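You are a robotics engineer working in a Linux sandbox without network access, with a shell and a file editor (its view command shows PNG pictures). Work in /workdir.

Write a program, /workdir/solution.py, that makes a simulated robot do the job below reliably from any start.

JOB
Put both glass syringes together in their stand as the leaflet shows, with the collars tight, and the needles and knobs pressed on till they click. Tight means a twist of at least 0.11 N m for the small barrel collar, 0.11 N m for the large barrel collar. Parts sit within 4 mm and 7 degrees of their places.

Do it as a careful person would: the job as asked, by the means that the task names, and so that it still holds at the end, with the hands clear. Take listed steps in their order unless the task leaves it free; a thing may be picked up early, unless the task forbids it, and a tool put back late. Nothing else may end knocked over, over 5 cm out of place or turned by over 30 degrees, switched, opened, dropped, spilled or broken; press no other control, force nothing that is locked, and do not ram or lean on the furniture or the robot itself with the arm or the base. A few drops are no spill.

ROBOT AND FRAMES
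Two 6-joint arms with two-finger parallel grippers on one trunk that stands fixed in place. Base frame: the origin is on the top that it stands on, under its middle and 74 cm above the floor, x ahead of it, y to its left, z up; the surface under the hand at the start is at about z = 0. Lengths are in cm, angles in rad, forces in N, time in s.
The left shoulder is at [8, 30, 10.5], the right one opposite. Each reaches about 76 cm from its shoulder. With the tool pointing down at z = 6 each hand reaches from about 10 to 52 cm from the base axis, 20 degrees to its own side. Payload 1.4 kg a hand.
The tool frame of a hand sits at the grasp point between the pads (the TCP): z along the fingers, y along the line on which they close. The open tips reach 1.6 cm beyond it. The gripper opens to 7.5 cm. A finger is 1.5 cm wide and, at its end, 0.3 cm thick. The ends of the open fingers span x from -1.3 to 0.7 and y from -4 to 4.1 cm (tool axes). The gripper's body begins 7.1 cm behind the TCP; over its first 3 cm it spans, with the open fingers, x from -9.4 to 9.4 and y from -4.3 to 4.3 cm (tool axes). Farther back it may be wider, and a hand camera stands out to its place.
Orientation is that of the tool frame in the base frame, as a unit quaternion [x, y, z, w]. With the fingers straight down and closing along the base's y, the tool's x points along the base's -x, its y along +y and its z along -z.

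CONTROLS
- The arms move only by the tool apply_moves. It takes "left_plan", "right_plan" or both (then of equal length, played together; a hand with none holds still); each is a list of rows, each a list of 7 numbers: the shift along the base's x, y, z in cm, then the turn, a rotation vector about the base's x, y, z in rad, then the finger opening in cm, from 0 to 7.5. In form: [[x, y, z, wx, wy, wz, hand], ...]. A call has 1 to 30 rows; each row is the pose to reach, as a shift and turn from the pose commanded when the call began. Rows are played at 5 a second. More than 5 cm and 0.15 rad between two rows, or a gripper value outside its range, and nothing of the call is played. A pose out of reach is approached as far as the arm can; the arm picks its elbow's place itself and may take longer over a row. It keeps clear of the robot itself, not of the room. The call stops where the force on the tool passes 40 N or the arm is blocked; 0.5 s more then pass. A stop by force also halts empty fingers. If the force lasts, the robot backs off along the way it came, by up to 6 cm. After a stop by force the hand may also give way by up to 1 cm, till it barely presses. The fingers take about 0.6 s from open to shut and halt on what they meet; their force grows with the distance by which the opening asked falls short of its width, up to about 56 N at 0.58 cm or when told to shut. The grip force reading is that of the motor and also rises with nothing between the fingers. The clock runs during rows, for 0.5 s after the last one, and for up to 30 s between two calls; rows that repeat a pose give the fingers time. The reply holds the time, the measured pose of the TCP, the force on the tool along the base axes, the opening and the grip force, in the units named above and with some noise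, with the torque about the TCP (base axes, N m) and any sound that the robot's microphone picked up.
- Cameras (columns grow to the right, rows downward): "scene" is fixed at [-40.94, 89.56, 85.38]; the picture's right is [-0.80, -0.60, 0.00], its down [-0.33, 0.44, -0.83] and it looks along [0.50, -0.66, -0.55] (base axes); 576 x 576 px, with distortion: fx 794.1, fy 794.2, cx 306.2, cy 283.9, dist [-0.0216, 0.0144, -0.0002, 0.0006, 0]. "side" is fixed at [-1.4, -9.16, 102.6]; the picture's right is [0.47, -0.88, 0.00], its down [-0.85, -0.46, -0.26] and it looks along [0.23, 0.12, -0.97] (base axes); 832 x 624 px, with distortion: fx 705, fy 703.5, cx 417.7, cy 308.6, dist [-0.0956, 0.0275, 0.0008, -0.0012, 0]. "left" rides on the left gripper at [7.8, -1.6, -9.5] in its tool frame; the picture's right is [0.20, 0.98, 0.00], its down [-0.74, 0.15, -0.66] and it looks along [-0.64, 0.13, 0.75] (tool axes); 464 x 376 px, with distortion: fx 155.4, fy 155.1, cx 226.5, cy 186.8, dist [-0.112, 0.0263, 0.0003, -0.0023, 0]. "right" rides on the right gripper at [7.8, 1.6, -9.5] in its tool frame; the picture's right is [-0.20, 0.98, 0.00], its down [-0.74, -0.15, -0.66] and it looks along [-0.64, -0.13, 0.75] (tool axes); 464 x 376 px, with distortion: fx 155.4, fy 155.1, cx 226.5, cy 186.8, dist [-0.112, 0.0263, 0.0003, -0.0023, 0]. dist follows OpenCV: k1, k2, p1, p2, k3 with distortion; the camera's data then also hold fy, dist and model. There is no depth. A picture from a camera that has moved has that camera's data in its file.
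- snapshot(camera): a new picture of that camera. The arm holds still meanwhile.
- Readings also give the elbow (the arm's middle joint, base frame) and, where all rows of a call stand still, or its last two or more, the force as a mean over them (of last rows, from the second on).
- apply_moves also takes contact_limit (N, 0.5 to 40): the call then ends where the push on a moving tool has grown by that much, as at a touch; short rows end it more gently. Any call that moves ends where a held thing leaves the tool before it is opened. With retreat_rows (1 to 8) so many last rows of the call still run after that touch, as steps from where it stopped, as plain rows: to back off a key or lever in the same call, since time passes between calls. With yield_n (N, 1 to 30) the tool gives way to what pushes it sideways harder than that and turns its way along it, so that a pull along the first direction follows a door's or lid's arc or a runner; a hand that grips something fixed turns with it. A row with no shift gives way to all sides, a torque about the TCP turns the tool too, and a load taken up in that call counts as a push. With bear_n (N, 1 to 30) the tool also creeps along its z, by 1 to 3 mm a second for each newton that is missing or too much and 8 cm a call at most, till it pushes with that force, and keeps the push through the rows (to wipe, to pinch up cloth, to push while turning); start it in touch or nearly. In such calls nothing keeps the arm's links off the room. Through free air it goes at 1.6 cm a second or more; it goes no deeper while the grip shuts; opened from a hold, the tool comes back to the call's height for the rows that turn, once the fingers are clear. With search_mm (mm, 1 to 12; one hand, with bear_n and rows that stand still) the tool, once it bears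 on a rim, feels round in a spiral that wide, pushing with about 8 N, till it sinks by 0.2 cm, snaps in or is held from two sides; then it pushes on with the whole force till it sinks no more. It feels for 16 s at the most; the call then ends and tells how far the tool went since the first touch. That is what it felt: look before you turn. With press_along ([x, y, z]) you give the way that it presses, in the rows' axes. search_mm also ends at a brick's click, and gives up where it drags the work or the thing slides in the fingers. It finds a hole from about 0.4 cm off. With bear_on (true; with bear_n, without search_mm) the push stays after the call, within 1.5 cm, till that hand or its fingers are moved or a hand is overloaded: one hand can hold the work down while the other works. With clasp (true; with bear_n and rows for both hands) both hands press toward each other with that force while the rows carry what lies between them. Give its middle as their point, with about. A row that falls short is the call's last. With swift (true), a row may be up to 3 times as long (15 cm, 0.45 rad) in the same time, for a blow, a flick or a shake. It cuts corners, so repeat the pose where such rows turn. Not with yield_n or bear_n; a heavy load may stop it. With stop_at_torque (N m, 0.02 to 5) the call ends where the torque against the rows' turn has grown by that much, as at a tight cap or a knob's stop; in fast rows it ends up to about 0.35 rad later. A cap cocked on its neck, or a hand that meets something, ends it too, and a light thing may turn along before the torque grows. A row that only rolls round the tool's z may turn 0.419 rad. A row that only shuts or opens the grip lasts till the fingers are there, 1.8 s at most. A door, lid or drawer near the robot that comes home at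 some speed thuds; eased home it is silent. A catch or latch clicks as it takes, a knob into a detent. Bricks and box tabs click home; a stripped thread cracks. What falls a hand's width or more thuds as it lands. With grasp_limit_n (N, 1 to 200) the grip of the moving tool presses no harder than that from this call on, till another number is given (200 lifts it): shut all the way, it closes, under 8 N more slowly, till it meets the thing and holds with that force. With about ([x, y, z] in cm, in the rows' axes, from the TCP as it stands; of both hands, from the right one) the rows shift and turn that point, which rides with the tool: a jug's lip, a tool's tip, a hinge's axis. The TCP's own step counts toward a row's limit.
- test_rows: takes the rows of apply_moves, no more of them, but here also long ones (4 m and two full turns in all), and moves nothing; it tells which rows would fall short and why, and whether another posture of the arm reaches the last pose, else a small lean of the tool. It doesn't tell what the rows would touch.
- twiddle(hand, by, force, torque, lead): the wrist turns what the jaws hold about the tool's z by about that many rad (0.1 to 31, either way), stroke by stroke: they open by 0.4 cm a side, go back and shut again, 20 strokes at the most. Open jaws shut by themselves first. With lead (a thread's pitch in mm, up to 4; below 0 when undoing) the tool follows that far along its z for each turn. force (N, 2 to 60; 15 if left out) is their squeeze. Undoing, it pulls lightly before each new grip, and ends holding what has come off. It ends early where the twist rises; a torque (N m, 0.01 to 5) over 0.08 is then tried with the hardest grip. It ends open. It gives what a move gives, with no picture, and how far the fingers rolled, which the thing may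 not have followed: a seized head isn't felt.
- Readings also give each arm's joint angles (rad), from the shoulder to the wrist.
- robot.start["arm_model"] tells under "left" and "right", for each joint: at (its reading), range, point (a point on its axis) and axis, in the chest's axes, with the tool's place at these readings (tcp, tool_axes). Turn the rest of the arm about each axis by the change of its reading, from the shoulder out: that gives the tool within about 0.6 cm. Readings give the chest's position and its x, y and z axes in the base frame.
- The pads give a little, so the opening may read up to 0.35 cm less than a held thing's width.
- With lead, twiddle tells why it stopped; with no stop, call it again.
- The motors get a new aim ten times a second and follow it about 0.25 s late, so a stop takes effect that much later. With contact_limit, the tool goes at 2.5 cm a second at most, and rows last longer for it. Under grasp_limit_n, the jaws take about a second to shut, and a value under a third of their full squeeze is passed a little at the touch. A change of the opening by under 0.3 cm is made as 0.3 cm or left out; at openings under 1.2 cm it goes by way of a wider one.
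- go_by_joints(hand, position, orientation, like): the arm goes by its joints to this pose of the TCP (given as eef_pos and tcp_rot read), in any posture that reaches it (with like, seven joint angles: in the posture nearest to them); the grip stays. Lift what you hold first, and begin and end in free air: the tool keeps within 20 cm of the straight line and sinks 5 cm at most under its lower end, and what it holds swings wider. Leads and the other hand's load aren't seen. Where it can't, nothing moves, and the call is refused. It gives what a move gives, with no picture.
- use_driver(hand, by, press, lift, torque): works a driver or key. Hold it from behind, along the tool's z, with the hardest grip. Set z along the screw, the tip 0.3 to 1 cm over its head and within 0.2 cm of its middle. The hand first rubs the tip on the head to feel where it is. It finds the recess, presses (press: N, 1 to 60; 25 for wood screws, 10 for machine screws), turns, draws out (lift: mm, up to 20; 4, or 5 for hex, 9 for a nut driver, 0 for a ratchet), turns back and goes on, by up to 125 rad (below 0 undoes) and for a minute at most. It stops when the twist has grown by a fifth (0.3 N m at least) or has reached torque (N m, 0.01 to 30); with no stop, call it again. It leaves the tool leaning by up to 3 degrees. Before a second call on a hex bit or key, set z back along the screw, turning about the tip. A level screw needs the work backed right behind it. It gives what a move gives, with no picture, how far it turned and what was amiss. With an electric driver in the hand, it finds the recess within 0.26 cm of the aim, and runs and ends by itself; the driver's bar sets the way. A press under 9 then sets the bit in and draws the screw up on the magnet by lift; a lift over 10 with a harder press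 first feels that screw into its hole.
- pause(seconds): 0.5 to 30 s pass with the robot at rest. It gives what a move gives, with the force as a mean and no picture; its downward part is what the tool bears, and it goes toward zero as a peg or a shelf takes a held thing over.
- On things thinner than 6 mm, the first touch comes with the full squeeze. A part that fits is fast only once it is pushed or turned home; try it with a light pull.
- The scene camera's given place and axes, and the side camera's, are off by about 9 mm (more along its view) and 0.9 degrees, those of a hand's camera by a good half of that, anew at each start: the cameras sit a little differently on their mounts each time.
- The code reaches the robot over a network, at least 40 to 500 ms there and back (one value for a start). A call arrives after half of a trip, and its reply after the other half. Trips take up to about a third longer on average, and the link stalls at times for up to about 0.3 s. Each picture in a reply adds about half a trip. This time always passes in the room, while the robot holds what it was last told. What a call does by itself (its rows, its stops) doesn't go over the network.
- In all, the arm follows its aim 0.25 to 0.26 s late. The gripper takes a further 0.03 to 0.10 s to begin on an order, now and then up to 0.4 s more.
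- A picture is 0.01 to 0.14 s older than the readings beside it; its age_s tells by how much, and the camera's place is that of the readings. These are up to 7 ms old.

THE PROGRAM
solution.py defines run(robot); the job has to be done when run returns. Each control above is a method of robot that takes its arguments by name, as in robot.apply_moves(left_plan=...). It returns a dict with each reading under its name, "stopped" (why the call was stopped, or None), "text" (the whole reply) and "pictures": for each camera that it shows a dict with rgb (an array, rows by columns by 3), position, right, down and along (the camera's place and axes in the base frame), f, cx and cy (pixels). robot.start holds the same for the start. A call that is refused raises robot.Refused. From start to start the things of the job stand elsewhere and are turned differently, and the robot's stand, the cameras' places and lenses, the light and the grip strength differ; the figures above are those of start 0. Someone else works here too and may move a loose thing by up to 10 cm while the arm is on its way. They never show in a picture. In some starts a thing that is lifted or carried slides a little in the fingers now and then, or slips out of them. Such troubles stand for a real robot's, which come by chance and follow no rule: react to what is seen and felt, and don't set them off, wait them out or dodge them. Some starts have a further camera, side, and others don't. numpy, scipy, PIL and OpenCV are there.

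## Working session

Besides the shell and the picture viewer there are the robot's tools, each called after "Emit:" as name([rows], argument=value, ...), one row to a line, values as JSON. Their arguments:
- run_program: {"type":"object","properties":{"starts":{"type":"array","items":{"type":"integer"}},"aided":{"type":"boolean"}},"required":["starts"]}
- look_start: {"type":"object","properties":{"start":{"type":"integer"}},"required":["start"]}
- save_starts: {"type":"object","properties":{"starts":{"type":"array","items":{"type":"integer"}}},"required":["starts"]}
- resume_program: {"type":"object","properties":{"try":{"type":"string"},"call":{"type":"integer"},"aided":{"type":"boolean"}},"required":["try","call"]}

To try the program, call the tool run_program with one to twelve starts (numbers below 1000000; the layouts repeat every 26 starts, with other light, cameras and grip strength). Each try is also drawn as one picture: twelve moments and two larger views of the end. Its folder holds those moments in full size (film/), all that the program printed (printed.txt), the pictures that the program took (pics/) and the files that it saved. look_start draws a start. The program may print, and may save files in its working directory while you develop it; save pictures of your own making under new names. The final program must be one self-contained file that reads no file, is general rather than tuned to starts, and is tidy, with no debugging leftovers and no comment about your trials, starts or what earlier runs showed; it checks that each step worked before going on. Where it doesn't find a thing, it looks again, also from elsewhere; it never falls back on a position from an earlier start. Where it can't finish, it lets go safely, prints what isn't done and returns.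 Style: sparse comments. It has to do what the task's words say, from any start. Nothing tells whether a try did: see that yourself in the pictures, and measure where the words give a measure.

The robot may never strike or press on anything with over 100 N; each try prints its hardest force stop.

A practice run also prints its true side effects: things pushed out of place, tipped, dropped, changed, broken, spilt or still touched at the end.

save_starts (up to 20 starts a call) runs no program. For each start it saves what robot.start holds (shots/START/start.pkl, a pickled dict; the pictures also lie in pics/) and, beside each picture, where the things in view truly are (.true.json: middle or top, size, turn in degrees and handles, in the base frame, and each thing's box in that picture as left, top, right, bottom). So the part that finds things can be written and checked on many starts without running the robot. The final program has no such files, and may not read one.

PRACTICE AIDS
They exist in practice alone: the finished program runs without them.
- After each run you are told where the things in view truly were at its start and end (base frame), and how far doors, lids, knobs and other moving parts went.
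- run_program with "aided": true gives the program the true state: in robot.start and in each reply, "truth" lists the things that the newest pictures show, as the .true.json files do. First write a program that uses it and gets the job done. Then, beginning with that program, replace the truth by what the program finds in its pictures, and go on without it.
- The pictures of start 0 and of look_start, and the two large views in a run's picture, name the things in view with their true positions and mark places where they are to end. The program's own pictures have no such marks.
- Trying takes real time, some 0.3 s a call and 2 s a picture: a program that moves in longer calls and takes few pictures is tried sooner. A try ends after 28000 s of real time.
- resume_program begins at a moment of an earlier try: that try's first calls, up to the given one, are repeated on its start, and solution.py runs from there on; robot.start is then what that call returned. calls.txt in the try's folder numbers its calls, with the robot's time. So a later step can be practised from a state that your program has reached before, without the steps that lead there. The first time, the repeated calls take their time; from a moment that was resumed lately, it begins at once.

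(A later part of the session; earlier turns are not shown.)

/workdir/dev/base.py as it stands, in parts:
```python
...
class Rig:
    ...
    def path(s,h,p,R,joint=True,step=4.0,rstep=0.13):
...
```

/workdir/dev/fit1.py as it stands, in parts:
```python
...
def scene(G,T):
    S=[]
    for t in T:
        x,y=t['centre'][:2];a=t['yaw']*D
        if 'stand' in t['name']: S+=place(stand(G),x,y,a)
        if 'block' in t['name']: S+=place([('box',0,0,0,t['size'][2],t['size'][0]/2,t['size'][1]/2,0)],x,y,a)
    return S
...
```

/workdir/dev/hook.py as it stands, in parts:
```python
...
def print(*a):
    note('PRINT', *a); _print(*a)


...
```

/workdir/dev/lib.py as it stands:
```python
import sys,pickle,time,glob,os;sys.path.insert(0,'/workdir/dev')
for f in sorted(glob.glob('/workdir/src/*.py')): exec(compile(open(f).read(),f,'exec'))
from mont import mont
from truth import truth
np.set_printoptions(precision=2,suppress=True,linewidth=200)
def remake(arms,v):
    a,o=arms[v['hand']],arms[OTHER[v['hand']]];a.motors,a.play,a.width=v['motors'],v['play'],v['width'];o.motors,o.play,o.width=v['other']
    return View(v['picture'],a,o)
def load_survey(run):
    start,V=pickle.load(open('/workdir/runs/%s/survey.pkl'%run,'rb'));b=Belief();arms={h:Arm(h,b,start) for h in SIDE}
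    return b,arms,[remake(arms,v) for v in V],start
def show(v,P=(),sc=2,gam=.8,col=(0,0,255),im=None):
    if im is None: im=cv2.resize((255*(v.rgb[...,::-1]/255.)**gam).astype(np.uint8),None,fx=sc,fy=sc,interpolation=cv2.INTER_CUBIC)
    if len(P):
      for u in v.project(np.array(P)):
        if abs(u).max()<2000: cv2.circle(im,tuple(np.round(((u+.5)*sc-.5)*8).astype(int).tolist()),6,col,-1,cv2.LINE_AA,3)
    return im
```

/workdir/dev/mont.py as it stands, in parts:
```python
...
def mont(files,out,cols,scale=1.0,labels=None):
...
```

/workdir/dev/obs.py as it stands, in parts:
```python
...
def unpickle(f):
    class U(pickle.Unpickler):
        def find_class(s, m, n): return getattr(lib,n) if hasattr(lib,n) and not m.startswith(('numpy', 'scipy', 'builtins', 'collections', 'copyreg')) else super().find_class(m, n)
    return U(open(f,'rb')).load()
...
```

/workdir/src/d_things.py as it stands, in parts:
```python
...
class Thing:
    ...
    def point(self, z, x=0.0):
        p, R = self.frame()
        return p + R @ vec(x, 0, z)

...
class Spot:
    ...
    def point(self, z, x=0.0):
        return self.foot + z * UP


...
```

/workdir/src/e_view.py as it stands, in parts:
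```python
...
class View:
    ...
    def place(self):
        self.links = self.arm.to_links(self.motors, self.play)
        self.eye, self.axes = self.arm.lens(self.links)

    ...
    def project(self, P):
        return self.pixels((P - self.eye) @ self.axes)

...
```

Emit:
run_program(starts=[52,53,54,57,58,61,62,69,71,72,73,76], aided=true)

```text
start 52: the program ran to its end; ended at 1430 s after 1158 calls; force stops 0; side effects: sy knob is still touched; picture: runs/029_start52/film.png
truly, at the start (base frame, cm): syringe stand middle [11.4, 13.0, 5.9], turned 177.0 degrees; small syringe barrel middle [34.7, 39.1, 4.1], turned -74.0 degrees; small syringe plunger middle [34.0, -9.6, 5.2], turned -103.0 degrees; large syringe barrel middle [37.5, 29.5, 4.7], turned -74.0 degrees; large syringe plunger middle [31.8, -19.3, 5.8], turned -103.0 degrees; capped syringe needle middle [24.4, 30.2, 3.8], turned -113.0 degrees; small barrel collar middle [20.7, -11.4, 0.7], turned -62.0 degrees; thumb knob middle [41.0, -13.3, 0.8], turned 22.0 degrees; capped syringe needle middle [22.0, 24.7, 3.8], turned -113.0 degrees; large barrel collar middle [13.5, -8.1, 0.7], turned -57.0 degrees; thumb knob middle [30.1, -27.3, 0.8], turned -23.0 degrees; barrel block middle [36.1, 34.3, 1.7], turned -74.0 degrees; needle block middle [23.2, 27.5, 2.2], turned -113.0 degrees; plunger block middle [32.9, -14.5, 0.8], turned -103.0 degrees; leaflet middle [56.1, -2.0, 13.3], turned -90.0 degrees
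truly, at the end (base frame, cm): syringe stand middle [11.4, 13.0, 5.9], turned 177.0 degrees; small syringe barrel middle [16.3, 12.9, 12.3], turned -144.0 degrees; small syringe plunger middle [16.3, 13.0, 14.5], turned -75.0 degrees; large syringe barrel middle [6.4, 13.2, 12.9], turned -163.0 degrees; large syringe plunger middle [6.4, 13.2, 15.1], turned -41.0 degrees; capped syringe needle middle [6.4, 13.2, 6.1], turned 135.0 degrees; small barrel collar middle [16.2, 13.1, 15.9], turned -51.0 degrees; thumb knob middle [16.6, 12.6, 21.1], turned 38.0 degrees; capped syringe needle middle [16.5, 12.4, 6.2], turned -176.0 degrees; large barrel collar middle [6.4, 13.2, 17.1], turned -64.0 degrees; thumb knob middle [30.1, -27.3, 0.8], turned -23.0 degrees; needle block middle [23.1, 27.5, 2.2], turned -113.0 degrees; barrel block middle [36.1, 34.3, 1.7], turned -74.0 degrees; plunger block middle [32.8, -14.5, 0.8], turned -103.0 degrees; leaflet middle [56.1, -2.0, 13.3], turned -90.0 degrees
tighten collar (small): the fingers did not close on the small collar
fit knob (small): the small knob did not click on to the small plunger
fit knob (small): the small knob did not click on to the small plunger
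fit knob (small): the small knob did not click on to the small plunger
fit knob (small): the small knob did not click on to the small plunger
fit knob (small): the small knob did not click on to the small plunger
Not finished: the small knob did not click on to the small plunger
done 13 ['tighten collar (large)'] calls 1158 real 2329

start 53: the program ran to its end; ended at 1185 s after 807 calls; force stops 0; side effects: none; picture: runs/029_start53/film.png
truly, at the start (base frame, cm): syringe stand middle [37.1, -11.5, 5.9], turned -168.0 degrees; small syringe barrel middle [40.9, 12.6, 4.1], turned -56.0 degrees; small syringe plunger middle [39.9, -36.4, 5.2], turned -97.0 degrees; large syringe barrel middle [46.5, 4.3, 4.7], turned -56.0 degrees; large syringe plunger middle [38.7, -46.4, 5.8], turned -97.0 degrees; capped syringe needle middle [15.4, 8.1, 3.8], turned -94.0 degrees; small barrel collar middle [25.6, -28.4, 0.7], turned -78.0 degrees; thumb knob middle [32.0, -43.4, 0.8], turned 147.0 degrees; capped syringe needle middle [14.9, 2.1, 3.8], turned -94.0 degrees; large barrel collar middle [39.3, -25.9, 0.7], turned -64.0 degrees; thumb knob middle [20.3, -45.6, 0.8], turned -109.0 degrees; plunger block middle [39.3, -41.4, 0.8], turned -97.0 degrees; barrel block middle [43.7, 8.5, 1.7], turned -56.0 degrees; leaflet middle [62.7, -19.1, 13.3], turned -88.0 degrees; needle block middle [15.1, 5.1, 2.2], turned -94.0 degrees
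truly, at the end (base frame, cm): syringe stand middle [37.1, -11.5, 5.9], turned -168.0 degrees; small syringe barrel middle [42.0, -10.5, 12.3], turned -80.0 degrees; small syringe plunger middle [42.0, -10.4, 14.5], turned -59.0 degrees; large syringe barrel middle [32.2, -12.4, 12.9], turned -56.0 degrees; large syringe plunger middle [32.3, -12.4, 15.1], turned -46.0 degrees; capped syringe needle middle [32.2, -12.4, 6.1], turned -137.0 degrees; small barrel collar middle [42.0, -10.5, 15.9], turned -27.0 degrees; thumb knob middle [32.3, -12.4, 20.2], turned -163.0 degrees; capped syringe needle middle [42.0, -10.5, 6.1], turned -125.0 degrees; large barrel collar middle [32.2, -12.4, 17.1], turned -41.0 degrees; thumb knob middle [42.0, -10.4, 19.0], turned -20.0 degrees; needle block middle [15.1, 5.1, 2.2], turned -94.0 degrees; barrel block middle [43.4, 8.8, 1.7], turned -56.0 degrees; leaflet middle [62.7, -19.1, 13.3], turned -88.0 degrees; plunger block middle [39.2, -41.3, 0.8], turned -97.0 degrees
seat barrel (large): the large barrel is not where it was
done 15 ['fit knob (large)'] calls 807 real 1811

start 54: the program ran to its end; ended at 1337 s after 818 calls; force stops 0; side effects: none; picture: runs/029_start54/film.png
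truly, at the start (base frame, cm): syringe stand middle [18.6, -9.1, 5.9], turned 179.0 degrees; small syringe barrel middle [37.0, 3.1, 4.1], turned -98.0 degrees; small syringe plunger middle [43.5, -30.1, 5.2], turned -78.0 degrees; large syringe barrel middle [35.7, -6.8, 4.7], turned -98.0 degrees; large syringe plunger middle [45.5, -39.9, 5.8], turned -78.0 degrees; capped syringe needle middle [19.2, 10.0, 3.8], turned -74.0 degrees; small barrel collar middle [27.3, -21.3, 0.7], turned -71.0 degrees; thumb knob middle [35.2, -44.0, 0.8], turned -72.0 degrees; capped syringe needle middle [20.8, 4.2, 3.8], turned -74.0 degrees; large barrel collar middle [18.6, -35.1, 0.7], turned -85.0 degrees; thumb knob middle [35.8, -18.6, 0.8], turned 179.0 degrees; needle block middle [20.0, 7.1, 2.2], turned -74.0 degrees; barrel block middle [36.3, -1.8, 1.7], turned -98.0 degrees; plunger block middle [44.5, -35.0, 0.8], turned -78.0 degrees
truly, at the end (base frame, cm): syringe stand middle [18.6, -9.1, 5.9], turned 179.0 degrees; small syringe barrel middle [23.6, -9.3, 12.3], turned -132.0 degrees; small syringe plunger middle [23.6, -9.3, 14.5], turned -29.0 degrees; large syringe barrel middle [13.6, -8.9, 12.9], turned -128.0 degrees; large syringe plunger middle [13.6, -8.9, 15.1], turned 10.0 degrees; capped syringe needle middle [23.6, -9.3, 6.1], turned -100.0 degrees; small barrel collar middle [23.6, -9.3, 15.9], turned -45.0 degrees; thumb knob middle [23.6, -9.3, 19.0], turned 3.0 degrees; capped syringe needle middle [13.6, -8.9, 6.1], turned -67.0 degrees; large barrel collar middle [13.6, -8.9, 17.1], turned 94.0 degrees; thumb knob middle [13.6, -8.9, 20.2], turned -129.0 degrees; needle block middle [20.0, 7.0, 2.2], turned -74.0 degrees; barrel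 block middle [36.3, -1.8, 1.7], turned -98.0 degrees
done 15 ['fit knob (large)'] calls 818 real 1975

start 57: the program ran to its end; ended at 1169 s after 872 calls; force stops 0; side effects: none; picture: runs/029_start57/film.png
truly, at the start (base frame, cm): syringe stand middle [23.3, -15.1, 5.9], turned -29.0 degrees; small syringe barrel middle [35.3, 9.7, 4.1], turned -80.0 degrees; small syringe plunger middle [37.8, -32.5, 5.2], turned -108.0 degrees; large syringe barrel middle [37.0, -0.2, 4.7], turned -80.0 degrees; large syringe plunger middle [34.6, -42.0, 5.8], turned -108.0 degrees; capped syringe needle middle [19.7, 7.1, 3.8], turned -76.0 degrees; small barrel collar middle [23.8, -28.2, 0.7], turned -70.0 degrees; thumb knob middle [45.8, -6.6, 0.8], turned -48.0 degrees; capped syringe needle middle [21.1, 1.3, 3.8], turned -76.0 degrees; large barrel collar middle [18.2, -31.5, 0.7], turned -75.0 degrees; thumb knob middle [25.6, -39.5, 0.8], turned 84.0 degrees; plunger block middle [36.2, -37.2, 0.8], turned -108.0 degrees; leaflet middle [61.8, -18.1, 13.3], turned -90.0 degrees; barrel block middle [36.2, 4.7, 1.7], turned -80.0 degrees; needle block middle [20.4, 4.2, 2.2], turned -76.0 degrees
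truly, at the end (base frame, cm): syringe stand middle [23.3, -15.1, 5.9], turned -29.0 degrees; small syringe barrel middle [19.0, -12.7, 12.3], turned -80.0 degrees; small syringe plunger middle [19.0, -12.7, 14.5], turned -47.0 degrees; large syringe barrel middle [27.8, -17.5, 12.9], turned -97.0 degrees; large syringe plunger middle [27.8, -17.5, 15.1], turned -55.0 degrees; capped syringe needle middle [19.0, -12.7, 6.1], turned -90.0 degrees; small barrel collar middle [19.0, -12.7, 15.9], turned 10.0 degrees; thumb knob middle [19.0, -12.7, 19.0], turned -25.0 degrees; capped syringe needle middle [27.8, -17.5, 6.1], turned -108.0 degrees; large barrel collar middle [27.8, -17.5, 17.1], turned 14.0 degrees; thumb knob middle [27.8, -17.5, 20.2], turned 152.0 degrees; barrel block middle [36.2, 4.7, 1.7], turned -80.0 degrees; needle block middle [20.4, 4.2, 2.2], turned -76.0 degrees; plunger block middle [36.1, -37.1, 0.8], turned -109.0 degrees; leaflet middle [61.8, -18.1, 13.3], turned -90.0 degrees
done 15 ['fit knob (large)'] calls 872 real 1912

start 58: the program ran to its end; ended at 1541 s after 894 calls; force stops 0; side effects: none; picture: runs/029_start58/film.png
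truly, at the start (base frame, cm): syringe stand middle [22.7, 17.5, 5.9], turned -89.0 degrees; small syringe barrel middle [41.1, 35.7, 4.1], turned -84.0 degrees; small syringe plunger middle [39.1, -4.5, 5.2], turned -95.0 degrees; large syringe barrel middle [42.1, 25.7, 4.7], turned -84.0 degrees; large syringe plunger middle [38.1, -14.5, 5.8], turned -95.0 degrees; capped syringe needle middle [32.0, 43.4, 3.8], turned -112.0 degrees; small barrel collar middle [33.6, 11.4, 0.7], turned -118.0 degrees; thumb knob middle [16.1, -0.9, 0.8], turned 96.0 degrees; capped syringe needle middle [29.8, 37.9, 3.8], turned -112.0 degrees; large barrel collar middle [31.6, -0.5, 0.7], turned -96.0 degrees; thumb knob middle [34.7, -25.3, 0.8], turned 63.0 degrees; barrel block middle [41.6, 30.7, 1.7], turned -84.0 degrees; needle block middle [30.9, 40.7, 2.2], turned -112.0 degrees; leaflet middle [56.7, 18.7, 13.3], turned -91.0 degrees; plunger block middle [38.6, -9.5, 0.8], turned -95.0 degrees
truly, at the end (base frame, cm): syringe stand middle [22.7, 17.5, 5.9], turned -89.0 degrees; small syringe barrel middle [22.7, 22.5, 12.3], turned -116.0 degrees; small syringe plunger middle [22.7, 22.5, 14.5], turned -72.0 degrees; large syringe barrel middle [22.9, 12.6, 12.9], turned -124.0 degrees; large syringe plunger middle [22.9, 12.6, 15.1], turned -91.0 degrees; capped syringe needle middle [22.9, 12.6, 6.2], turned 179.0 degrees; small barrel collar middle [22.7, 22.5, 15.9], turned -66.0 degrees; thumb knob middle [22.7, 22.5, 19.0], turned 141.0 degrees; capped syringe needle middle [22.7, 22.5, 6.1], turned -151.0 degrees; large barrel collar middle [22.9, 12.6, 17.1], turned -120.0 degrees; thumb knob middle [22.9, 12.6, 20.2], turned 123.0 degrees; needle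 block middle [30.9, 40.7, 2.2], turned -112.0 degrees; barrel block middle [41.5, 30.7, 1.7], turned -85.0 degrees; plunger block middle [38.6, -9.4, 0.8], turned -96.0 degrees; leaflet middle [56.7, 18.7, 13.3], turned -91.0 degrees
done 15 ['fit knob (large)'] calls 894 real 2468

start 61: the program ran to its end; ended at 1429 s after 894 calls; force stops 0; side effects: none; picture: runs/029_start61/film.png
truly, at the start (base frame, cm): syringe stand middle [39.4, 13.6, 5.9], turned -65.0 degrees; small syringe barrel middle [42.3, 41.0, 4.1], turned -69.0 degrees; small syringe plunger middle [38.3, -8.8, 5.2], turned -97.0 degrees; large syringe barrel middle [45.8, 31.6, 4.7], turned -69.0 degrees; large syringe plunger middle [37.0, -18.8, 5.8], turned -97.0 degrees; capped syringe needle middle [25.3, 29.5, 3.8], turned -84.0 degrees; small barrel collar middle [25.6, -1.1, 0.7], turned -89.0 degrees; thumb knob middle [50.9, -17.4, 0.8], turned 121.0 degrees; capped syringe needle middle [25.9, 23.5, 3.8], turned -84.0 degrees; large barrel collar middle [19.3, -3.5, 0.7], turned -51.0 degrees; thumb knob middle [21.6, 7.1, 0.8], turned 151.0 degrees; barrel block middle [44.0, 36.3, 1.7], turned -69.0 degrees; needle block middle [25.6, 26.5, 2.2], turned -84.0 degrees; plunger block middle [37.6, -13.8, 0.8], turned -97.0 degrees; leaflet middle [62.3, 17.5, 13.3], turned -87.0 degrees
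truly, at the end (base frame, cm): syringe stand middle [39.4, 13.6, 5.9], turned -65.0 degrees; small syringe barrel middle [37.4, 18.1, 12.3], turned -114.0 degrees; small syringe plunger middle [37.4, 18.1, 14.5], turned -75.0 degrees; large syringe barrel middle [41.6, 9.0, 12.9], turned -95.0 degrees; large syringe plunger middle [41.6, 9.0, 15.1], turned -68.0 degrees; capped syringe needle middle [37.4, 18.1, 6.1], turned -135.0 degrees; small barrel collar middle [37.4, 18.1, 15.9], turned -59.0 degrees; thumb knob middle [41.6, 9.0, 20.2], turned 160.0 degrees; capped syringe needle middle [41.6, 9.0, 6.1], turned -116.0 degrees; large barrel collar middle [41.6, 9.0, 17.1], turned -12.0 degrees; thumb knob middle [37.4, 18.1, 19.0], turned -171.0 degrees; leaflet middle [62.3, 17.5, 13.3], turned -87.0 degrees; plunger block middle [37.6, -13.8, 0.8], turned -98.0 degrees; needle block middle [25.6, 26.5, 2.2], turned -84.0 degrees; barrel block middle [44.0, 36.3, 1.7], turned -69.0 degrees
done 15 ['fit knob (large)'] calls 894 real 2218

start 62: the program ran to its end; ended at 1472 s after 1000 calls; force stops 0; side effects: none; picture: runs/029_start62/film.png
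truly, at the start (base frame, cm): syringe stand middle [37.5, 15.7, 5.9], turned -82.0 degrees; small syringe barrel middle [45.2, 46.5, 4.1], turned -78.0 degrees; small syringe plunger middle [44.5, -4.2, 5.2], turned -84.0 degrees; large syringe barrel middle [47.3, 36.7, 4.7], turned -78.0 degrees; large syringe plunger middle [45.6, -14.1, 5.8], turned -84.0 degrees; capped syringe needle middle [32.0, 43.9, 3.8], turned -58.0 degrees; small barrel collar middle [23.5, 12.1, 0.7], turned -124.0 degrees; thumb knob middle [22.1, 19.4, 0.8], turned 112.0 degrees; capped syringe needle middle [35.2, 38.8, 3.8], turned -58.0 degrees; large barrel collar middle [32.6, -7.8, 0.7], turned -94.0 degrees; thumb knob middle [54.0, -21.5, 0.8], turned 11.0 degrees; needle block middle [33.6, 41.4, 2.2], turned -58.0 degrees; plunger block middle [45.1, -9.1, 0.8], turned -84.0 degrees; barrel block middle [46.2, 41.6, 1.7], turned -78.0 degrees
truly, at the end (base frame, cm): syringe stand middle [37.5, 15.7, 5.9], turned -82.0 degrees; small syringe barrel middle [36.8, 20.7, 12.3], turned -125.0 degrees; small syringe plunger middle [36.9, 20.7, 14.5], turned -63.0 degrees; large syringe barrel middle [38.3, 10.8, 12.9], turned -113.0 degrees; large syringe plunger middle [38.3, 10.8, 15.1], turned -69.0 degrees; capped syringe needle middle [36.8, 20.7, 6.2], turned -118.0 degrees; small barrel collar middle [36.8, 20.7, 15.9], turned -99.0 degrees; thumb knob middle [36.9, 20.7, 19.0], turned 164.0 degrees; capped syringe needle middle [38.3, 10.8, 6.1], turned -114.0 degrees; large barrel collar middle [38.3, 10.8, 17.1], turned -71.0 degrees; thumb knob middle [38.3, 10.8, 20.2], turned 56.0 degrees; leaflet middle [63.2, 16.4, 13.3], turned -90.0 degrees; plunger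 block middle [45.0, -9.1, 0.8], turned -85.0 degrees; needle block middle [33.6, 41.3, 2.2], turned -58.0 degrees; barrel block middle [46.2, 41.6, 1.7], turned -78.0 degrees
place collar (large): the left hand fell short
tighten collar (small): the left hand met something
tighten collar (small): the left hand met something
done 15 ['fit knob (large)'] calls 1000 real 2332

start 69: the program ran to its end; ended at 1296 s after 823 calls; force stops 0; side effects: none; picture: runs/029_start69/film.png
truly, at the start (base frame, cm): syringe stand middle [37.6, -1.4, 5.9], turned -54.0 degrees; small syringe barrel middle [45.8, 25.1, 4.1], turned -82.0 degrees; small syringe plunger middle [37.6, -19.3, 5.2], turned -67.0 degrees; large syringe barrel middle [47.1, 15.2, 4.7], turned -82.0 degrees; large syringe plunger middle [41.4, -28.5, 5.8], turned -67.0 degrees; capped syringe needle middle [20.3, 15.7, 3.8], turned -111.0 degrees; small barrel collar middle [25.2, -22.6, 0.7], turned -86.0 degrees; thumb knob middle [15.0, -30.3, 0.8], turned -48.0 degrees; capped syringe needle middle [18.1, 10.1, 3.8], turned -111.0 degrees; large barrel collar middle [17.2, -20.9, 0.7], turned -76.0 degrees; thumb knob middle [17.7, -5.9, 0.8], turned -47.0 degrees; plunger block middle [39.5, -23.9, 0.8], turned -67.0 degrees; barrel block middle [46.4, 20.1, 1.7], turned -82.0 degrees; needle block middle [19.2, 12.9, 2.2], turned -111.0 degrees; leaflet middle [62.3, -0.3, 13.3], turned -93.0 degrees
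truly, at the end (base frame, cm): syringe stand middle [37.6, -1.4, 5.9], turned -53.0 degrees; small syringe barrel middle [34.6, 2.6, 12.3], turned -119.0 degrees; small syringe plunger middle [34.6, 2.6, 14.5], turned -36.0 degrees; large syringe barrel middle [40.7, -5.4, 12.9], turned -110.0 degrees; large syringe plunger middle [40.7, -5.4, 15.1], turned -35.0 degrees; capped syringe needle middle [40.7, -5.4, 6.1], turned -152.0 degrees; small barrel collar middle [34.6, 2.6, 15.9], turned -65.0 degrees; thumb knob middle [40.7, -5.4, 20.2], turned 102.0 degrees; capped syringe needle middle [34.6, 2.6, 6.1], turned -141.0 degrees; large barrel collar middle [40.7, -5.4, 17.1], turned -161.0 degrees; thumb knob middle [34.6, 2.6, 19.0], turned -16.0 degrees; barrel block middle [46.4, 20.2, 1.7], turned -82.0 degrees; leaflet middle [62.3, -0.3, 13.3], turned -93.0 degrees; plunger block middle [39.4, -23.9, 0.8], turned -67.0 degrees; needle block middle [19.2, 12.9, 2.2], turned -111.0 degrees
done 15 ['fit knob (large)'] calls 823 real 1886

start 71: the program ran to its end; ended at 588 s after 510 calls; force stops 0; side effects: sy barrel large is still touched; picture: runs/029_start71/film.png
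truly, at the start (base frame, cm): syringe stand middle [23.0, -6.7, 5.9], turned -66.0 degrees; small syringe barrel middle [37.9, 8.9, 4.1], turned -89.0 degrees; small syringe plunger middle [31.1, -30.5, 5.2], turned -78.0 degrees; large syringe barrel middle [38.0, -1.1, 4.7], turned -89.0 degrees; large syringe plunger middle [33.1, -40.3, 5.8], turned -78.0 degrees; capped syringe needle middle [27.0, 20.0, 3.8], turned -86.0 degrees; small barrel collar middle [31.6, -21.9, 0.7], turned -88.0 degrees; thumb knob middle [5.6, -42.8, 0.8], turned -155.0 degrees; capped syringe needle middle [27.5, 14.0, 3.8], turned -86.0 degrees; large barrel collar middle [16.2, -25.7, 0.7], turned -107.0 degrees; thumb knob middle [24.8, -36.7, 0.8], turned 120.0 degrees; plunger block middle [32.1, -35.4, 0.8], turned -78.0 degrees; needle block middle [27.3, 17.0, 2.2], turned -86.0 degrees; barrel block middle [37.9, 3.9, 1.7], turned -89.0 degrees; leaflet middle [56.2, 0.8, 13.3], turned -84.0 degrees
truly, at the end (base frame, cm): syringe stand middle [23.0, -6.7, 5.9], turned -66.0 degrees; small syringe barrel middle [21.0, -2.1, 12.3], turned -82.0 degrees; small syringe plunger middle [31.1, -30.5, 5.2], turned -78.0 degrees; large syringe barrel middle [29.0, 16.1, 13.7], turned -96.0 degrees; large syringe plunger middle [33.1, -40.3, 5.8], turned -78.0 degrees; capped syringe needle middle [21.0, -2.1, 6.2], turned -131.0 degrees; small barrel collar middle [31.6, -21.9, 0.7], turned -88.0 degrees; thumb knob middle [5.6, -42.8, 0.8], turned -155.0 degrees; capped syringe needle middle [29.3, 16.9, 7.3], turned -35.0 degrees; large barrel collar middle [16.2, -25.7, 0.7], turned -107.0 degrees; thumb knob middle [24.8, -36.7, 0.8], turned 120.0 degrees; needle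 block middle [28.4, 18.9, 2.2], turned -75.0 degrees; barrel block middle [37.9, 3.9, 1.7], turned -89.0 degrees; leaflet middle [56.2, 0.8, 13.3], turned -84.0 degrees; capped suture tube middle [2.0, 75.1, 3.9], turned -90.0 degrees
fit needle (large): the large barrel did not click on to the large needle
fit needle (large): the large barrel did not click on to the large needle
fit needle (large): the large barrel did not click on to the large needle
fit needle (large): the large needle is not where it was
fit needle (large): the large needle is not where it was
Not finished: the large needle is not where it was
done 5 ['seat barrel (small)'] calls 510 real 865

start 72: the program ran to its end; ended at 1355 s after 801 calls; force stops 0; side effects: none; picture: runs/029_start72/film.png
truly, at the start (base frame, cm): syringe stand middle [36.0, -12.3, 5.9], turned 119.0 degrees; small syringe barrel middle [35.2, 14.8, 4.1], turned -63.0 degrees; small syringe plunger middle [41.0, -35.6, 5.2], turned -116.0 degrees; large syringe barrel middle [39.8, 5.9, 4.7], turned -63.0 degrees; large syringe plunger middle [36.6, -44.6, 5.8], turned -116.0 degrees; capped syringe needle middle [16.0, 6.5, 3.8], turned -122.0 degrees; small barrel collar middle [20.0, -22.8, 0.7], turned -70.0 degrees; thumb knob middle [20.5, -54.5, 0.8], turned -153.0 degrees; capped syringe needle middle [12.9, 1.3, 3.8], turned -122.0 degrees; large barrel collar middle [28.7, -40.5, 0.7], turned -91.0 degrees; thumb knob middle [50.4, -40.4, 0.8], turned 70.0 degrees; barrel block middle [37.5, 10.4, 1.7], turned -63.0 degrees; plunger block middle [38.8, -40.1, 0.8], turned -116.0 degrees; needle block middle [14.4, 3.9, 2.2], turned -122.0 degrees
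truly, at the end (base frame, cm): syringe stand middle [36.0, -12.3, 5.9], turned 119.0 degrees; small syringe barrel middle [38.3, -16.6, 12.3], turned -103.0 degrees; small syringe plunger middle [38.3, -16.6, 14.5], turned -87.0 degrees; large syringe barrel middle [33.6, -7.9, 12.9], turned -82.0 degrees; large syringe plunger middle [33.5, -7.9, 15.1], turned -59.0 degrees; capped syringe needle middle [33.6, -7.9, 6.1], turned -163.0 degrees; small barrel collar middle [38.3, -16.6, 15.9], turned -125.0 degrees; thumb knob middle [33.5, -7.9, 20.2], turned -55.0 degrees; capped syringe needle middle [38.3, -16.6, 6.2], turned -179.0 degrees; large barrel collar middle [33.6, -7.9, 17.1], turned -33.0 degrees; thumb knob middle [38.3, -16.6, 19.0], turned 107.0 degrees; barrel block middle [37.5, 10.4, 1.7], turned -63.0 degrees; leaflet middle [59.5, -12.6, 13.3], turned -82.0 degrees; needle block middle [14.4, 3.9, 2.2], turned -122.0 degrees; plunger block middle [38.7, -39.9, 0.8], turned -116.0 degrees
done 15 ['fit knob (large)'] calls 801 real 2073

start 73: the program ran to its end; ended at 1266 s after 781 calls; force stops 0; side effects: none; picture: runs/029_start73/film.png
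truly, at the start (base frame, cm): syringe stand middle [34.6, 12.1, 5.9], turned 6.0 degrees; small syringe barrel middle [36.8, 36.8, 4.1], turned -70.0 degrees; small syringe plunger middle [36.1, -2.2, 5.2], turned -102.0 degrees; large syringe barrel middle [40.2, 27.4, 4.7], turned -70.0 degrees; large syringe plunger middle [34.1, -12.0, 5.8], turned -102.0 degrees; capped syringe needle middle [26.0, 35.9, 3.8], turned -90.0 degrees; small barrel collar middle [22.4, -6.5, 0.7], turned -120.0 degrees; thumb knob middle [42.3, 2.0, 0.8], turned -99.0 degrees; capped syringe needle middle [26.0, 29.9, 3.8], turned -90.0 degrees; large barrel collar middle [27.5, -17.5, 0.7], turned -70.0 degrees; thumb knob middle [35.6, -30.4, 0.8], turned 99.0 degrees; barrel block middle [38.5, 32.1, 1.7], turned -70.0 degrees; needle block middle [26.0, 32.9, 2.2], turned -90.0 degrees; plunger block middle [35.1, -7.1, 0.8], turned -102.0 degrees; leaflet middle [58.3, -4.4, 13.3], turned -92.0 degrees
truly, at the end (base frame, cm): syringe stand middle [34.6, 12.1, 5.9], turned 6.0 degrees; small syringe barrel middle [29.6, 11.6, 12.3], turned -121.0 degrees; small syringe plunger middle [29.7, 11.6, 14.5], turned -95.0 degrees; large syringe barrel middle [39.5, 12.5, 12.9], turned -90.0 degrees; large syringe plunger middle [39.5, 12.5, 15.1], turned -79.0 degrees; capped syringe needle middle [39.5, 12.5, 6.1], turned -140.0 degrees; small barrel collar middle [29.6, 11.6, 15.9], turned -92.0 degrees; thumb knob middle [39.5, 12.5, 20.2], turned -144.0 degrees; capped syringe needle middle [29.7, 11.6, 6.2], turned -142.0 degrees; large barrel collar middle [39.5, 12.5, 17.1], turned -2.0 degrees; thumb knob middle [29.7, 11.6, 19.0], turned 159.0 degrees; leaflet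 middle [58.3, -4.4, 13.3], turned -92.0 degrees; plunger block middle [35.0, -7.1, 0.8], turned -102.0 degrees; barrel block middle [38.5, 32.1, 1.7], turned -70.0 degrees; needle block middle [26.0, 32.9, 2.2], turned -90.0 degrees
done 15 ['fit knob (large)'] calls 781 real 1868

start 76: the program ran to its end; ended at 1340 s after 878 calls; force stops 0; side effects: none; picture: runs/029_start76/film.png
truly, at the start (base frame, cm): syringe stand middle [39.1, 2.4, 5.9], turned -171.0 degrees; small syringe barrel middle [37.3, 24.9, 4.1], turned -78.0 degrees; small syringe plunger middle [44.3, -15.9, 5.2], turned -66.0 degrees; large syringe barrel middle [39.5, 15.1, 4.7], turned -78.0 degrees; large syringe plunger middle [48.3, -25.0, 5.8], turned -66.0 degrees; capped syringe needle middle [28.2, 24.1, 3.8], turned -113.0 degrees; small barrel collar middle [33.7, -8.4, 0.7], turned -92.0 degrees; thumb knob middle [25.9, -10.7, 0.8], turned -154.0 degrees; capped syringe needle middle [25.8, 18.6, 3.8], turned -113.0 degrees; large barrel collar middle [27.9, -26.9, 0.7], turned -99.0 degrees; thumb knob middle [39.6, -36.8, 0.8], turned 79.0 degrees; barrel block middle [38.4, 20.0, 1.7], turned -78.0 degrees; plunger block middle [46.3, -20.4, 0.8], turned -66.0 degrees; needle block middle [27.0, 21.4, 2.2], turned -113.0 degrees; leaflet middle [63.2, -3.6, 13.3], turned -90.0 degrees
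truly, at the end (base frame, cm): syringe stand middle [39.1, 2.4, 5.9], turned -171.0 degrees; small syringe barrel middle [44.0, 3.2, 12.3], turned -95.0 degrees; small syringe plunger middle [44.0, 3.2, 14.5], turned -52.0 degrees; large syringe barrel middle [34.2, 1.7, 12.9], turned -101.0 degrees; large syringe plunger middle [34.3, 1.7, 15.1], turned -31.0 degrees; capped syringe needle middle [34.2, 1.7, 6.1], turned -144.0 degrees; small barrel collar middle [44.0, 3.2, 15.9], turned -92.0 degrees; thumb knob middle [34.3, 1.7, 20.2], turned -131.0 degrees; capped syringe needle middle [44.0, 3.1, 6.1], turned -131.0 degrees; large barrel collar middle [34.2, 1.7, 17.1], turned -54.0 degrees; thumb knob middle [44.0, 3.2, 19.0], turned 123.0 degrees; barrel block middle [38.3, 20.0, 1.7], turned -78.0 degrees; plunger block middle [46.1, -20.4, 0.8], turned -67.0 degrees; needle block middle [27.0, 21.4, 2.2], turned -113.0 degrees; leaflet middle [63.2, -3.6, 13.3], turned -90.0 degrees
tighten collar (small): the left hand met something
tighten collar (large): the large collar is not where it was
done 15 ['fit knob (large)'] calls 878 real 2004
```

```bash
cd /workdir/runs && grep -c "" 029*/log.txt | tr '\n' ' '; echo; grep -h -E "SLIP|astray|looking for|PRINT|no side|stopped at the gate|no view|skipped|!! text|press ended" /dev/null $(ls -d 029*/log.txt) -H | sed 's/029_start//; s/\/log.txt//' | cut -c1-190 | awk -F: '{c[$1]++; if (c[$1]<=14) print}'
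```

```text
029_start52/log.txt:529 029_start53/log.txt:347 029_start54/log.txt:340 029_start57/log.txt:391 029_start58/log.txt:386 029_start61/log.txt:383 029_start62/log.txt:428 029_start69/log.txt:354 029_start71/log.txt:265 029_start72/log.txt:341 029_start73/log.txt:339 029_start76/log.txt:373 
52:[377 473s] no side view: no free place to look from
52:[561 738s] PRINT tighten collar (small): the fingers did not close on the small collar
52:[793 1116s]    SLIP? small knob rel [ 1.05 -0.77 -0.56] [ 0.89 -0.56 -0.23] tilt 85 centre [16.70 12.60 18.00] width 2.29
52:[848 1167s]    SLIP? small knob rel [ 0.77 -0.55 -0.07] [ 0.82 -0.7   0.19] tilt 97 centre [16.70 12.60 19.70] width 2.29
52:[856 1174s] PRINT fit knob (small): the small knob did not click on to the small plunger
52:[883 1197s]    SLIP? small knob rel [ 0.8  -0.67  0.17] [ 0.9  -0.74 -0.11] tilt 143 centre [16.80 12.30 18.20] width 2.29
52:[939 1244s] PRINT fit knob (small): the small knob did not click on to the small plunger
52:[1012 1307s] PRINT fit knob (small): the small knob did not click on to the small plunger
52:[1081 1365s] PRINT fit knob (small): the small knob did not click on to the small plunger
52:[1158 1430s] PRINT fit knob (small): the small knob did not click on to the small plunger
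52:[1158 1430s] PRINT Not finished: the small knob did not click on to the small plunger
52:[1158 1430s] PRINT done 13 [tighten collar (large)] calls 1158 real 2329
53:[93 168s] astray: stand 0
53:[93 168s] astray: barrel block 0
53:[93 168s] astray: barrel block 1
53:[93 168s] astray: stand 2
53:[93 168s] PRINT seat barrel (large): the large barrel is not where it was
53:[93 168s] looking for [stand barrel block]
53:[110 207s] astray: stand 0
53:[110 207s] astray: barrel block 0
53:[807 1184s] PRINT done 15 [fit knob (large)] calls 807 real 1811
54:[818 1336s] PRINT done 15 [fit knob (large)] calls 818 real 1975
57:[872 1168s] PRINT done 15 [fit knob (large)] calls 872 real 1912
58:[894 1540s] PRINT done 15 [fit knob (large)] calls 894 real 2468
61:[888 1419s]    SLIP? large knob rel [ 1.47 -0.48 -1.04] [ 1.42 -0.49 -0.6 ] tilt 3 centre [41.70 9.10 20.10] width 2.27
61:[894 1428s] PRINT done 15 [fit knob (large)] calls 894 real 2218
62:[542 728s] PRINT place collar (large): the left hand fell short
62:[594 790s] PRINT tighten collar (small): the left hand met something
62:[623 826s] PRINT tighten collar (small): the left hand met something
62:[1000 1471s] PRINT done 15 [fit knob (large)] calls 1000 real 2332
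69:[823 1295s] PRINT done 15 [fit knob (large)] calls 823 real 1886
71:[292 366s] astray: needle block 0
71:[313 386s]    SLIP? large barrel rel [ 0.11 -0.21 -3.11] [ 0.08 -0.2  -2.77] tilt 179 centre [27.90 14.40 11.00] width 2.27
71:[323 397s] PRINT fit needle (large): the large barrel did not click on to the large needle
71:[349 420s]    SLIP? large barrel rel [ 0.09 -0.2  -3.09] [ 0.17 -0.26 -2.77] tilt 180 centre [27.90 14.40 11.00] width 2.27
71:[380 451s]    SLIP? large barrel rel [ 0.1  -0.22 -3.2 ] [ 0.11 -0.3  -2.77] tilt 179 centre [28.00 14.20 11.00] width 2.27
71:[409 480s]    SLIP? large barrel rel [ 0.01 -0.29 -3.12] [ 0.02 -0.35 -2.74] tilt 179 centre [27.90 14.20 11.00] width 2.27
71:[419 492s] PRINT fit needle (large): the large barrel did not click on to the large needle
71:[488 556s]    SLIP? large barrel rel [ 0.08 -0.11 -2.97] [-0.05 -0.35 -3.11] tilt 177 centre [28.30 14.60 10.00] width 2.27
71:[497 563s] astray: needle block 0
71:[497 563s] PRINT fit needle (large): the large barrel did not click on to the large needle
71:[502 568s] PRINT fit needle (large): the large needle is not where it was
71:[503 570s] looking for [needle block]
71:[507 575s] skipped a view: no clear way for the left hand
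71:[510 588s] PRINT fit needle (large): the large needle is not where it was
72:[442 683s]    stopped at the gate 0 0
72:[801 1354s] PRINT done 15 [fit knob (large)] calls 801 real 2073
73:[781 1265s] PRINT done 15 [fit knob (large)] calls 781 real 1868
76:[533 713s] PRINT tighten collar (small): the left hand met something
76:[665 958s] astray: stand 0
76:[665 958s] astray: stand 1
76:[665 958s] PRINT tighten collar (large): the large collar is not where it was
76:[669 966s] looking for [stand]
76:[827 1267s]    SLIP? small knob rel [ 0.65  0.24 -0.76] [ 0.67  0.18 -0.29] tilt 1 centre [44.30 3.30 18.90] width 2.29
76:[878 1340s] PRINT done 15 [fit knob (large)] calls 878 real 2004
```

```bash
cd /workdir/runs && awk '/^\[2[4-9][0-9] |^\[3[0-2][0-9] /' 029_start71/log.txt | cut -c1-230 | head -70; ls 029_start71/o02[6-9]* 029_start71/o03[0-2]*
```

```text
[243 319s]    held [0.46 -0.74 -3.11 -22.26 -22.68 -12.05]
[243 319s]    see right bblo 0.82/105 [0. 0.2 0. ] | nblo 0.60/138 [-0.1 0.2 0. ] | lbar 0.53/109 [-0.  0.3 0.1] | lnee 0.78/27 [-0.  0.2 -0. ]
[246 323s]    held [17.27 14.33 12.24 -34.30 -45.86 12.54]
[246 323s]    see left nblo 0.70/78 [-0.1 0.2 0. ] | lbar 0.69/75 [-0.  0.3 0.1] | lnee 0.83/30 [-0.  0.2 -0. ]
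[246 323s]    see right bblo 0.83/104 [0. 0.2 0. ] | nblo 0.62/138 [-0.1 0.2 0. ] | lbar 0.55/108 [-0.  0.3 0.1] | lnee 0.80/27 [-0.  0.2 -0. ]
[248 326s]    glide miss [-0.02 -0.02 -0.01] [ 0.21 -0.1  -0.  ] lag -0.52
[252 329s]    lower -0.18/0.12(2;0.04) -0.11/0.25(1;0.04) -0.04/0.38(-2;0.06) -0.06/0.60(-0;0.08)
[254 331s]      press 3: -0.15 (4; 0.16; 0.8)
[255 332s]      press 6: -0.15 (8; 0.18; 0.3)
[256 333s]      press 9: -0.16 (6; 0.19; 0.4)
[257 334s]      press 12: -0.22 (12; 0.15; 0.3)
[258 335s]      press 15: -0.27 (16; 0.10; 0.4)
[259 336s]      press 18: -0.26 (15; 0.16; 0.6)
[260 337s]      press 21: -0.12 (20; 0.19; 0.6)
[261 338s]      press 24: 0.24 (22; 0.25; 1.0)
[262 339s]      press 27: 0.32 (26; 0.28; 0.3)
[263 340s]      press 30: 0.30 (30; 0.27; 0.4)
[264 341s]      press 33: 0.26 (33; 0.21; 0.5)
[265 344s]      press 16: -0.21 (21; 0.18; 0.9)
[266 346s]      press 0: 0.11 (2; 0.35; 1.1)
[272 350s]    held [12.36 8.22 5.89 -33.08 -34.99 6.58]
[272 350s]    see left nblo 0.66/82 [-0.  0.2 0. ] | lbar 0.63/77 [0.1 0.2 0.1]t178 | lnee 0.80/33 [-0.  0.2 -0. ]t179
[272 350s]    see right bblo 0.83/99 [0. 0.2 0. ] | nblo 0.61/144 [-0.  0.2 0. ] | lbar 0.53/107 [0.1 0.2 0.1]t178 | lnee 0.77/30 [-0.  0.2 -0. ]t179
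[279 356s]    glide miss [-0.02  0.13 -0.04] [ 0.14 -0.07  0.18] lag -0.43
[282 359s]    lower -0.26/0.17(0;0.06) -0.32/0.43(-1;0.08) -0.24/0.54(-3;0.04)
[284 360s]      press 3: 0.49 (-1; 0.65; 2.9)
[285 362s]      press 1: 0.88 (3; 0.41; 0.8)
[286 362s]      press 0: 0.94 (1; 0.15; 0.4)
[292 366s] astray: needle block 0
[292 366s]    held [20.74 16.17 14.41 -30.18 -29.15 14.74]
[292 366s]    see left nblo 0.73/84 [-0.  0.2 0. ] | lbar 0.70/79 [0. 0.2 0.1]t179 | lnee 0.82/33 [-0.  0.2 -0. ]t179
[292 366s]    see right bblo 0.82/106 [0. 0.2 0. ] | nblo 0.62/142 [-0.  0.2 0. ] | lbar 0.56/107 [0. 0.2 0.1]t179 | lnee 0.74/28 [-0.  0.2 -0. ]t179
[298 372s]    glide miss [ 0.04 -0.01 -0.07] [ 0.18 -0.14 -0.2 ] lag -0.10
[303 376s]    lower -0.03/-0.09(2;0.18) -0.02/0.10(1;0.11) -0.00/0.28(-1;0.07) -0.00/0.48(1;0.04) 0.02/0.66(0;0.08)
[305 377s]      press 3: -0.09 (4; 0.15; 0.8)
[306 378s]      press 6: -0.07 (2; 0.12; 0.6)
[307 379s]      press 9: -0.15 (9; 0.07; 0.6)
[308 380s]      press 12: -0.20 (13; 0.03; 0.2)
[309 382s]      press 15: -0.22 (13; 0.09; 0.4)
[310 383s]      press 18: -0.21 (16; 0.15; 0.4)
[311 384s]      press 21: -0.24 (20; 0.11; 0.3)
[312 385s]      press 24: 0.01 (23; 0.22; 0.8)
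[313 386s]    SLIP? large barrel rel [ 0.11 -0.21 -3.11] [ 0.08 -0.2  -2.77] tilt 179 centre [27.90 14.40 11.00] width 2.27
[313 386s]      press 27: 0.36 (27; 0.21; 1.0)
[314 387s]      press 30: 0.35 (32; 0.15; 0.3)
[315 388s]      press 33: 0.31 (32; 0.13; 0.5)
[316 390s]      press 16: -0.19 (19; 0.11; 1.2)
[317 394s]      press 0: 0.01 (-0; 0.47; 1.9)
[323 397s]    held [23.07 18.56 16.81 -22.97 -35.95 17.47]
[323 397s]    see left nblo 0.69/85 [-0.  0.2 0. ] | lbar 0.70/76 [0. 0.2 0.1]t178 | lnee 0.79/33 [-0.  0.3 -0. ]t179
[323 397s]    see right bblo 0.83/92 [0. 0.2 0. ] | nblo 0.62/144 [-0.  0.2 0. ] | lbar 0.59/107 [0. 0.2 0.1]t178 | lnee 0.79/30 [-0.  0.3 -0. ]t179
[323 397s] PRINT fit needle (large): the large barrel did not click on to the large needle
[323 397s] plan large barrel right 1.50 [[31.23 60.00] [31.23 45.00]]
[325 399s]    held [0.98 0.59 1.11 -15.28 -16.29 0.08]
[325 399s]    see right bblo 0.83/95 [0. 0.2 0. ] | nblo 0.64/138 [-0.  0.2 0. ] | lbar 0.58/102 [0.2 0.4 0.1]t179 | lnee 0.80/27 [-0.  0.3 -0. ]t179
[327 399s]    held [14.03 10.20 7.98 -33.35 -46.62 7.58]
[327 399s]    see left nblo 0.70/85 [-0.  0.3 0. ] | lbar 0.66/72 [0.1 0.3 0.1]t179 | lnee 0.77/33 [-0.  0.3 -0. ]t179
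[327 399s]    see right bblo 0.83/95 [0. 0.3 0. ] | nblo 0.62/138 [-0.  0.3 0. ] | lbar 0.56/109 [0.1 0.3 0.1]t179 | lnee 0.80/27 [-0.  0.3 -0. ]t179
029_start71/o0272.pkl
029_start71/o0272l.jpg
029_start71/o0272r.jpg
029_start71/o0292.pkl
029_start71/o0292l.jpg
029_start71/o0292r.jpg
029_start71/o0323.pkl
029_start71/o0323l.jpg
029_start71/o0323r.jpg
029_start71/o0325.pkl
029_start71/o0325r.jpg
029_start71/o0327.pkl
029_start71/o0327l.jpg
029_start71/o0327r.jpg
```

```bash
cd /workdir && python3 - <<'P'
import sys;sys.path.insert(0,'dev')
import cv2,numpy as np
from obs import *
def crop(run,n,name,z,half=32,sc=9):
    job,views,T=unpickle('runs/%s/o%04d.pkl'%(run,n));out=[]
    for v in views:
        v.place();u=v.project(job.scene[name].point(z)[None])[0].astype(int)
        im=cv2.copyMakeBorder(v.rgb[...,::-1],60,60,60,60,0)[u[1]+60-half:u[1]+60+half,u[0]+60-half:u[0]+60+half]
        out.append(cv2.resize((255*(im/255.)**.8).astype(np.uint8),None,fx=sc,fy=sc,interpolation=cv2.INTER_CUBIC)[::-1,::-1])
    print([(t['name'],t['centre'],t['tilt']) for t in T if 'large syringe barrel' in t['name'] or 'needle' in t['name']])
    return out
mont(crop('029_start71',246,'large needle',7.3,28,8)+crop('029_start71',272,'large needle',7.3,28,8),'v/a.png',4)
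P
grep -h "lower\|press [0-9]" runs/029_start{53,54,57,58}/log.txt | grep -B1 -A4 "press 3:" | cut -c1-150 | head -60
```

```text
[('large syringe barrel', [27.6, 13.9, 13.5], 180), ('capped syringe needle', [21.0, -2.1, 6.2], 180), ('capped syringe needle', [27.5, 14.0, 3.8], 180), ('needle block', [27.3, 17.0, 2.2], 0)]
[('large syringe barrel', [27.5, 14.4, 12.8], 178), ('capped syringe needle', [21.0, -2.1, 6.2], 180), ('capped syringe needle', [27.6, 14.1, 3.8], 179), ('needle block', [27.3, 17.1, 2.2], 0)]
[185 296s]    lower -0.18/0.12(-1;0.02) -0.09/0.23(1;0.14) -0.00/0.33(2;0.15) -0.01/0.54(3;0.16)
[187 298s]      press 3: -0.06 (1; 0.10; 0.5)
[188 300s]      press 6: 0.04 (6; 0.11; 0.5)
[189 301s]      press 9: 0.11 (8; 0.12; 0.4)
[190 302s]      press 12: 0.37 (8; 0.26; 0.7)
[191 303s]      press 6: 0.49 (6; 0.08; 0.4)
--
[267 393s]    lower -0.05/-0.03(1;0.10) 0.04/0.08(-1;0.07) 0.10/0.21(-1;0.12) 0.12/0.38(2;0.12) 0.18/0.51(0;0.13)
[269 395s]      press 3: 0.13 (3; 0.03; 0.1)
[270 396s]      press 6: 0.18 (6; 0.06; 0.2)
[271 398s]      press 9: 0.47 (10; 0.13; 0.3)
[272 399s]      press 4: 0.51 (4; 0.06; 0.1)
[273 400s]      press 0: 0.59 (1; 0.07; 0.3)
--
[753 1120s]    lower 0.06/0.09(1;0.09) 0.30/0.06(-2;0.07) 0.35/0.20(-2;0.04) 0.61/0.15(1;0.02) 0.72/0.22(3;0.04) 0.76/0.36(0;0.05) 0.75/0.57(2;0.01)
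[755 1122s]      press 3: 0.68 (2; 0.10; 0.6)
[756 1124s]      press 6: 0.61 (4; 0.22; 0.6)
[757 1125s]      press 9: 0.58 (10; 0.29; 0.6)
[758 1126s]      press 12: 0.54 (11; 0.40; 0.6)
[759 1127s]      press 15: 0.55 (15; 0.42; 0.8)
--
[795 1171s]    lower -0.14/0.06(0;0.09) -0.04/0.15(2;0.11) -0.04/0.33(1;0.07) 0.00/0.47(-0;0.07) -0.02/0.69(-0;0.18)
[797 1173s]      press 3: 0.65 (4; 0.25; 1.2)
[798 1174s]      press 6: 0.58 (8; 0.20; 0.1)
[799 1176s]      press 9: 0.55 (8; 0.11; 0.4)
[800 1177s]      press 12: 0.50 (9; 0.10; 0.6)
[801 1178s]      press 15: 0.51 (15; 0.15; 0.5)
--
[168 292s]    lower -0.03/0.03(-2;0.06) 0.03/0.17(1;0.05) 0.08/0.33(2;0.02) 0.07/0.55(2;0.02)
[170 294s]      press 3: 0.03 (0; 0.03; 0.8)
[171 296s]      press 6: 0.11 (6; 0.15; 0.4)
[172 297s]      press 9: 0.13 (8; 0.11; 0.2)
[173 298s]      press 12: 0.27 (12; 0.17; 0.2)
[174 300s]      press 6: 0.47 (5; 0.09; 0.1)
--
[255 408s]    lower -0.10/0.10(0;0.02) -0.08/0.28(1;0.03) -0.02/0.44(-0;0.04) 0.13/0.50(-1;0.11) 0.14/0.70(0;0.09)
[257 410s]      press 3: -0.00 (2; 0.05; 0.4)
[258 411s]      press 6: 0.05 (3; 0.09; 0.3)
[259 412s]      press 9: 0.08 (6; 0.05; 0.1)
[260 414s]      press 12: 0.26 (11; 0.11; 0.3)
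[261 415s]      press 6: 0.47 (4; 0.10; 0.2)
--
[757 1255s]    lower -0.32/0.19(-1;0.02) -0.28/0.37(0;0.01) 0.06/0.22(0;0.09) 0.24/0.24(-2;0.06) 0.40/0.28(3;0.02) 0.68/0.20(-0;0.05) 0.73/0.35(-0;0.1
[759 1257s]      press 3: 0.72 (2; 0.07; 0.6)
[760 1258s]      press 6: 0.75 (5; 0.06; 0.4)
[761 1260s]      press 9: 0.73 (7; 0.11; 0.6)
[762 1261s]      press 12: 0.70 (11; 0.10; 0.5)
[763 1262s]      press 15: 0.67 (14; 0.09; 0.5)
--
[804 1318s]    lower -0.30/0.23(-0;0.04) -0.15/0.27(-2;0.08) 0.08/0.24(1;0.03) 0.28/0.24(-0;0.06) 0.54/0.18(2;0.09) 0.70/0.22(2;0.05) 0.68/0.44(-0;0.1
[806 1321s]      press 3: 0.66 (2; 0.12; 0.6)
[807 1322s]      press 6: 0.62 (5; 0.09; 0.5)
[808 1323s]      press 9: 0.58 (8; 0.06; 0.3)
[809 1324s]      press 12: 0.63 (11; 0.08; 0.5)
[810 1326s]      press 15: 0.68 (14; 0.19; 0.6)
--
[172 240s]    lower -0.17/0.13(-3;0.01) -0.19/0.35(0;0.03) 0.02/0.33(1;0.09) 0.05/0.50(0;0.12)
[174 242s]      press 3: 0.03 (4; 0.07; 0.5)
[175 243s]      press 6: 0.14 (4; 0.08; 0.6)
[176 244s]      press 9: 0.28 (6; 0.12; 0.3)
```

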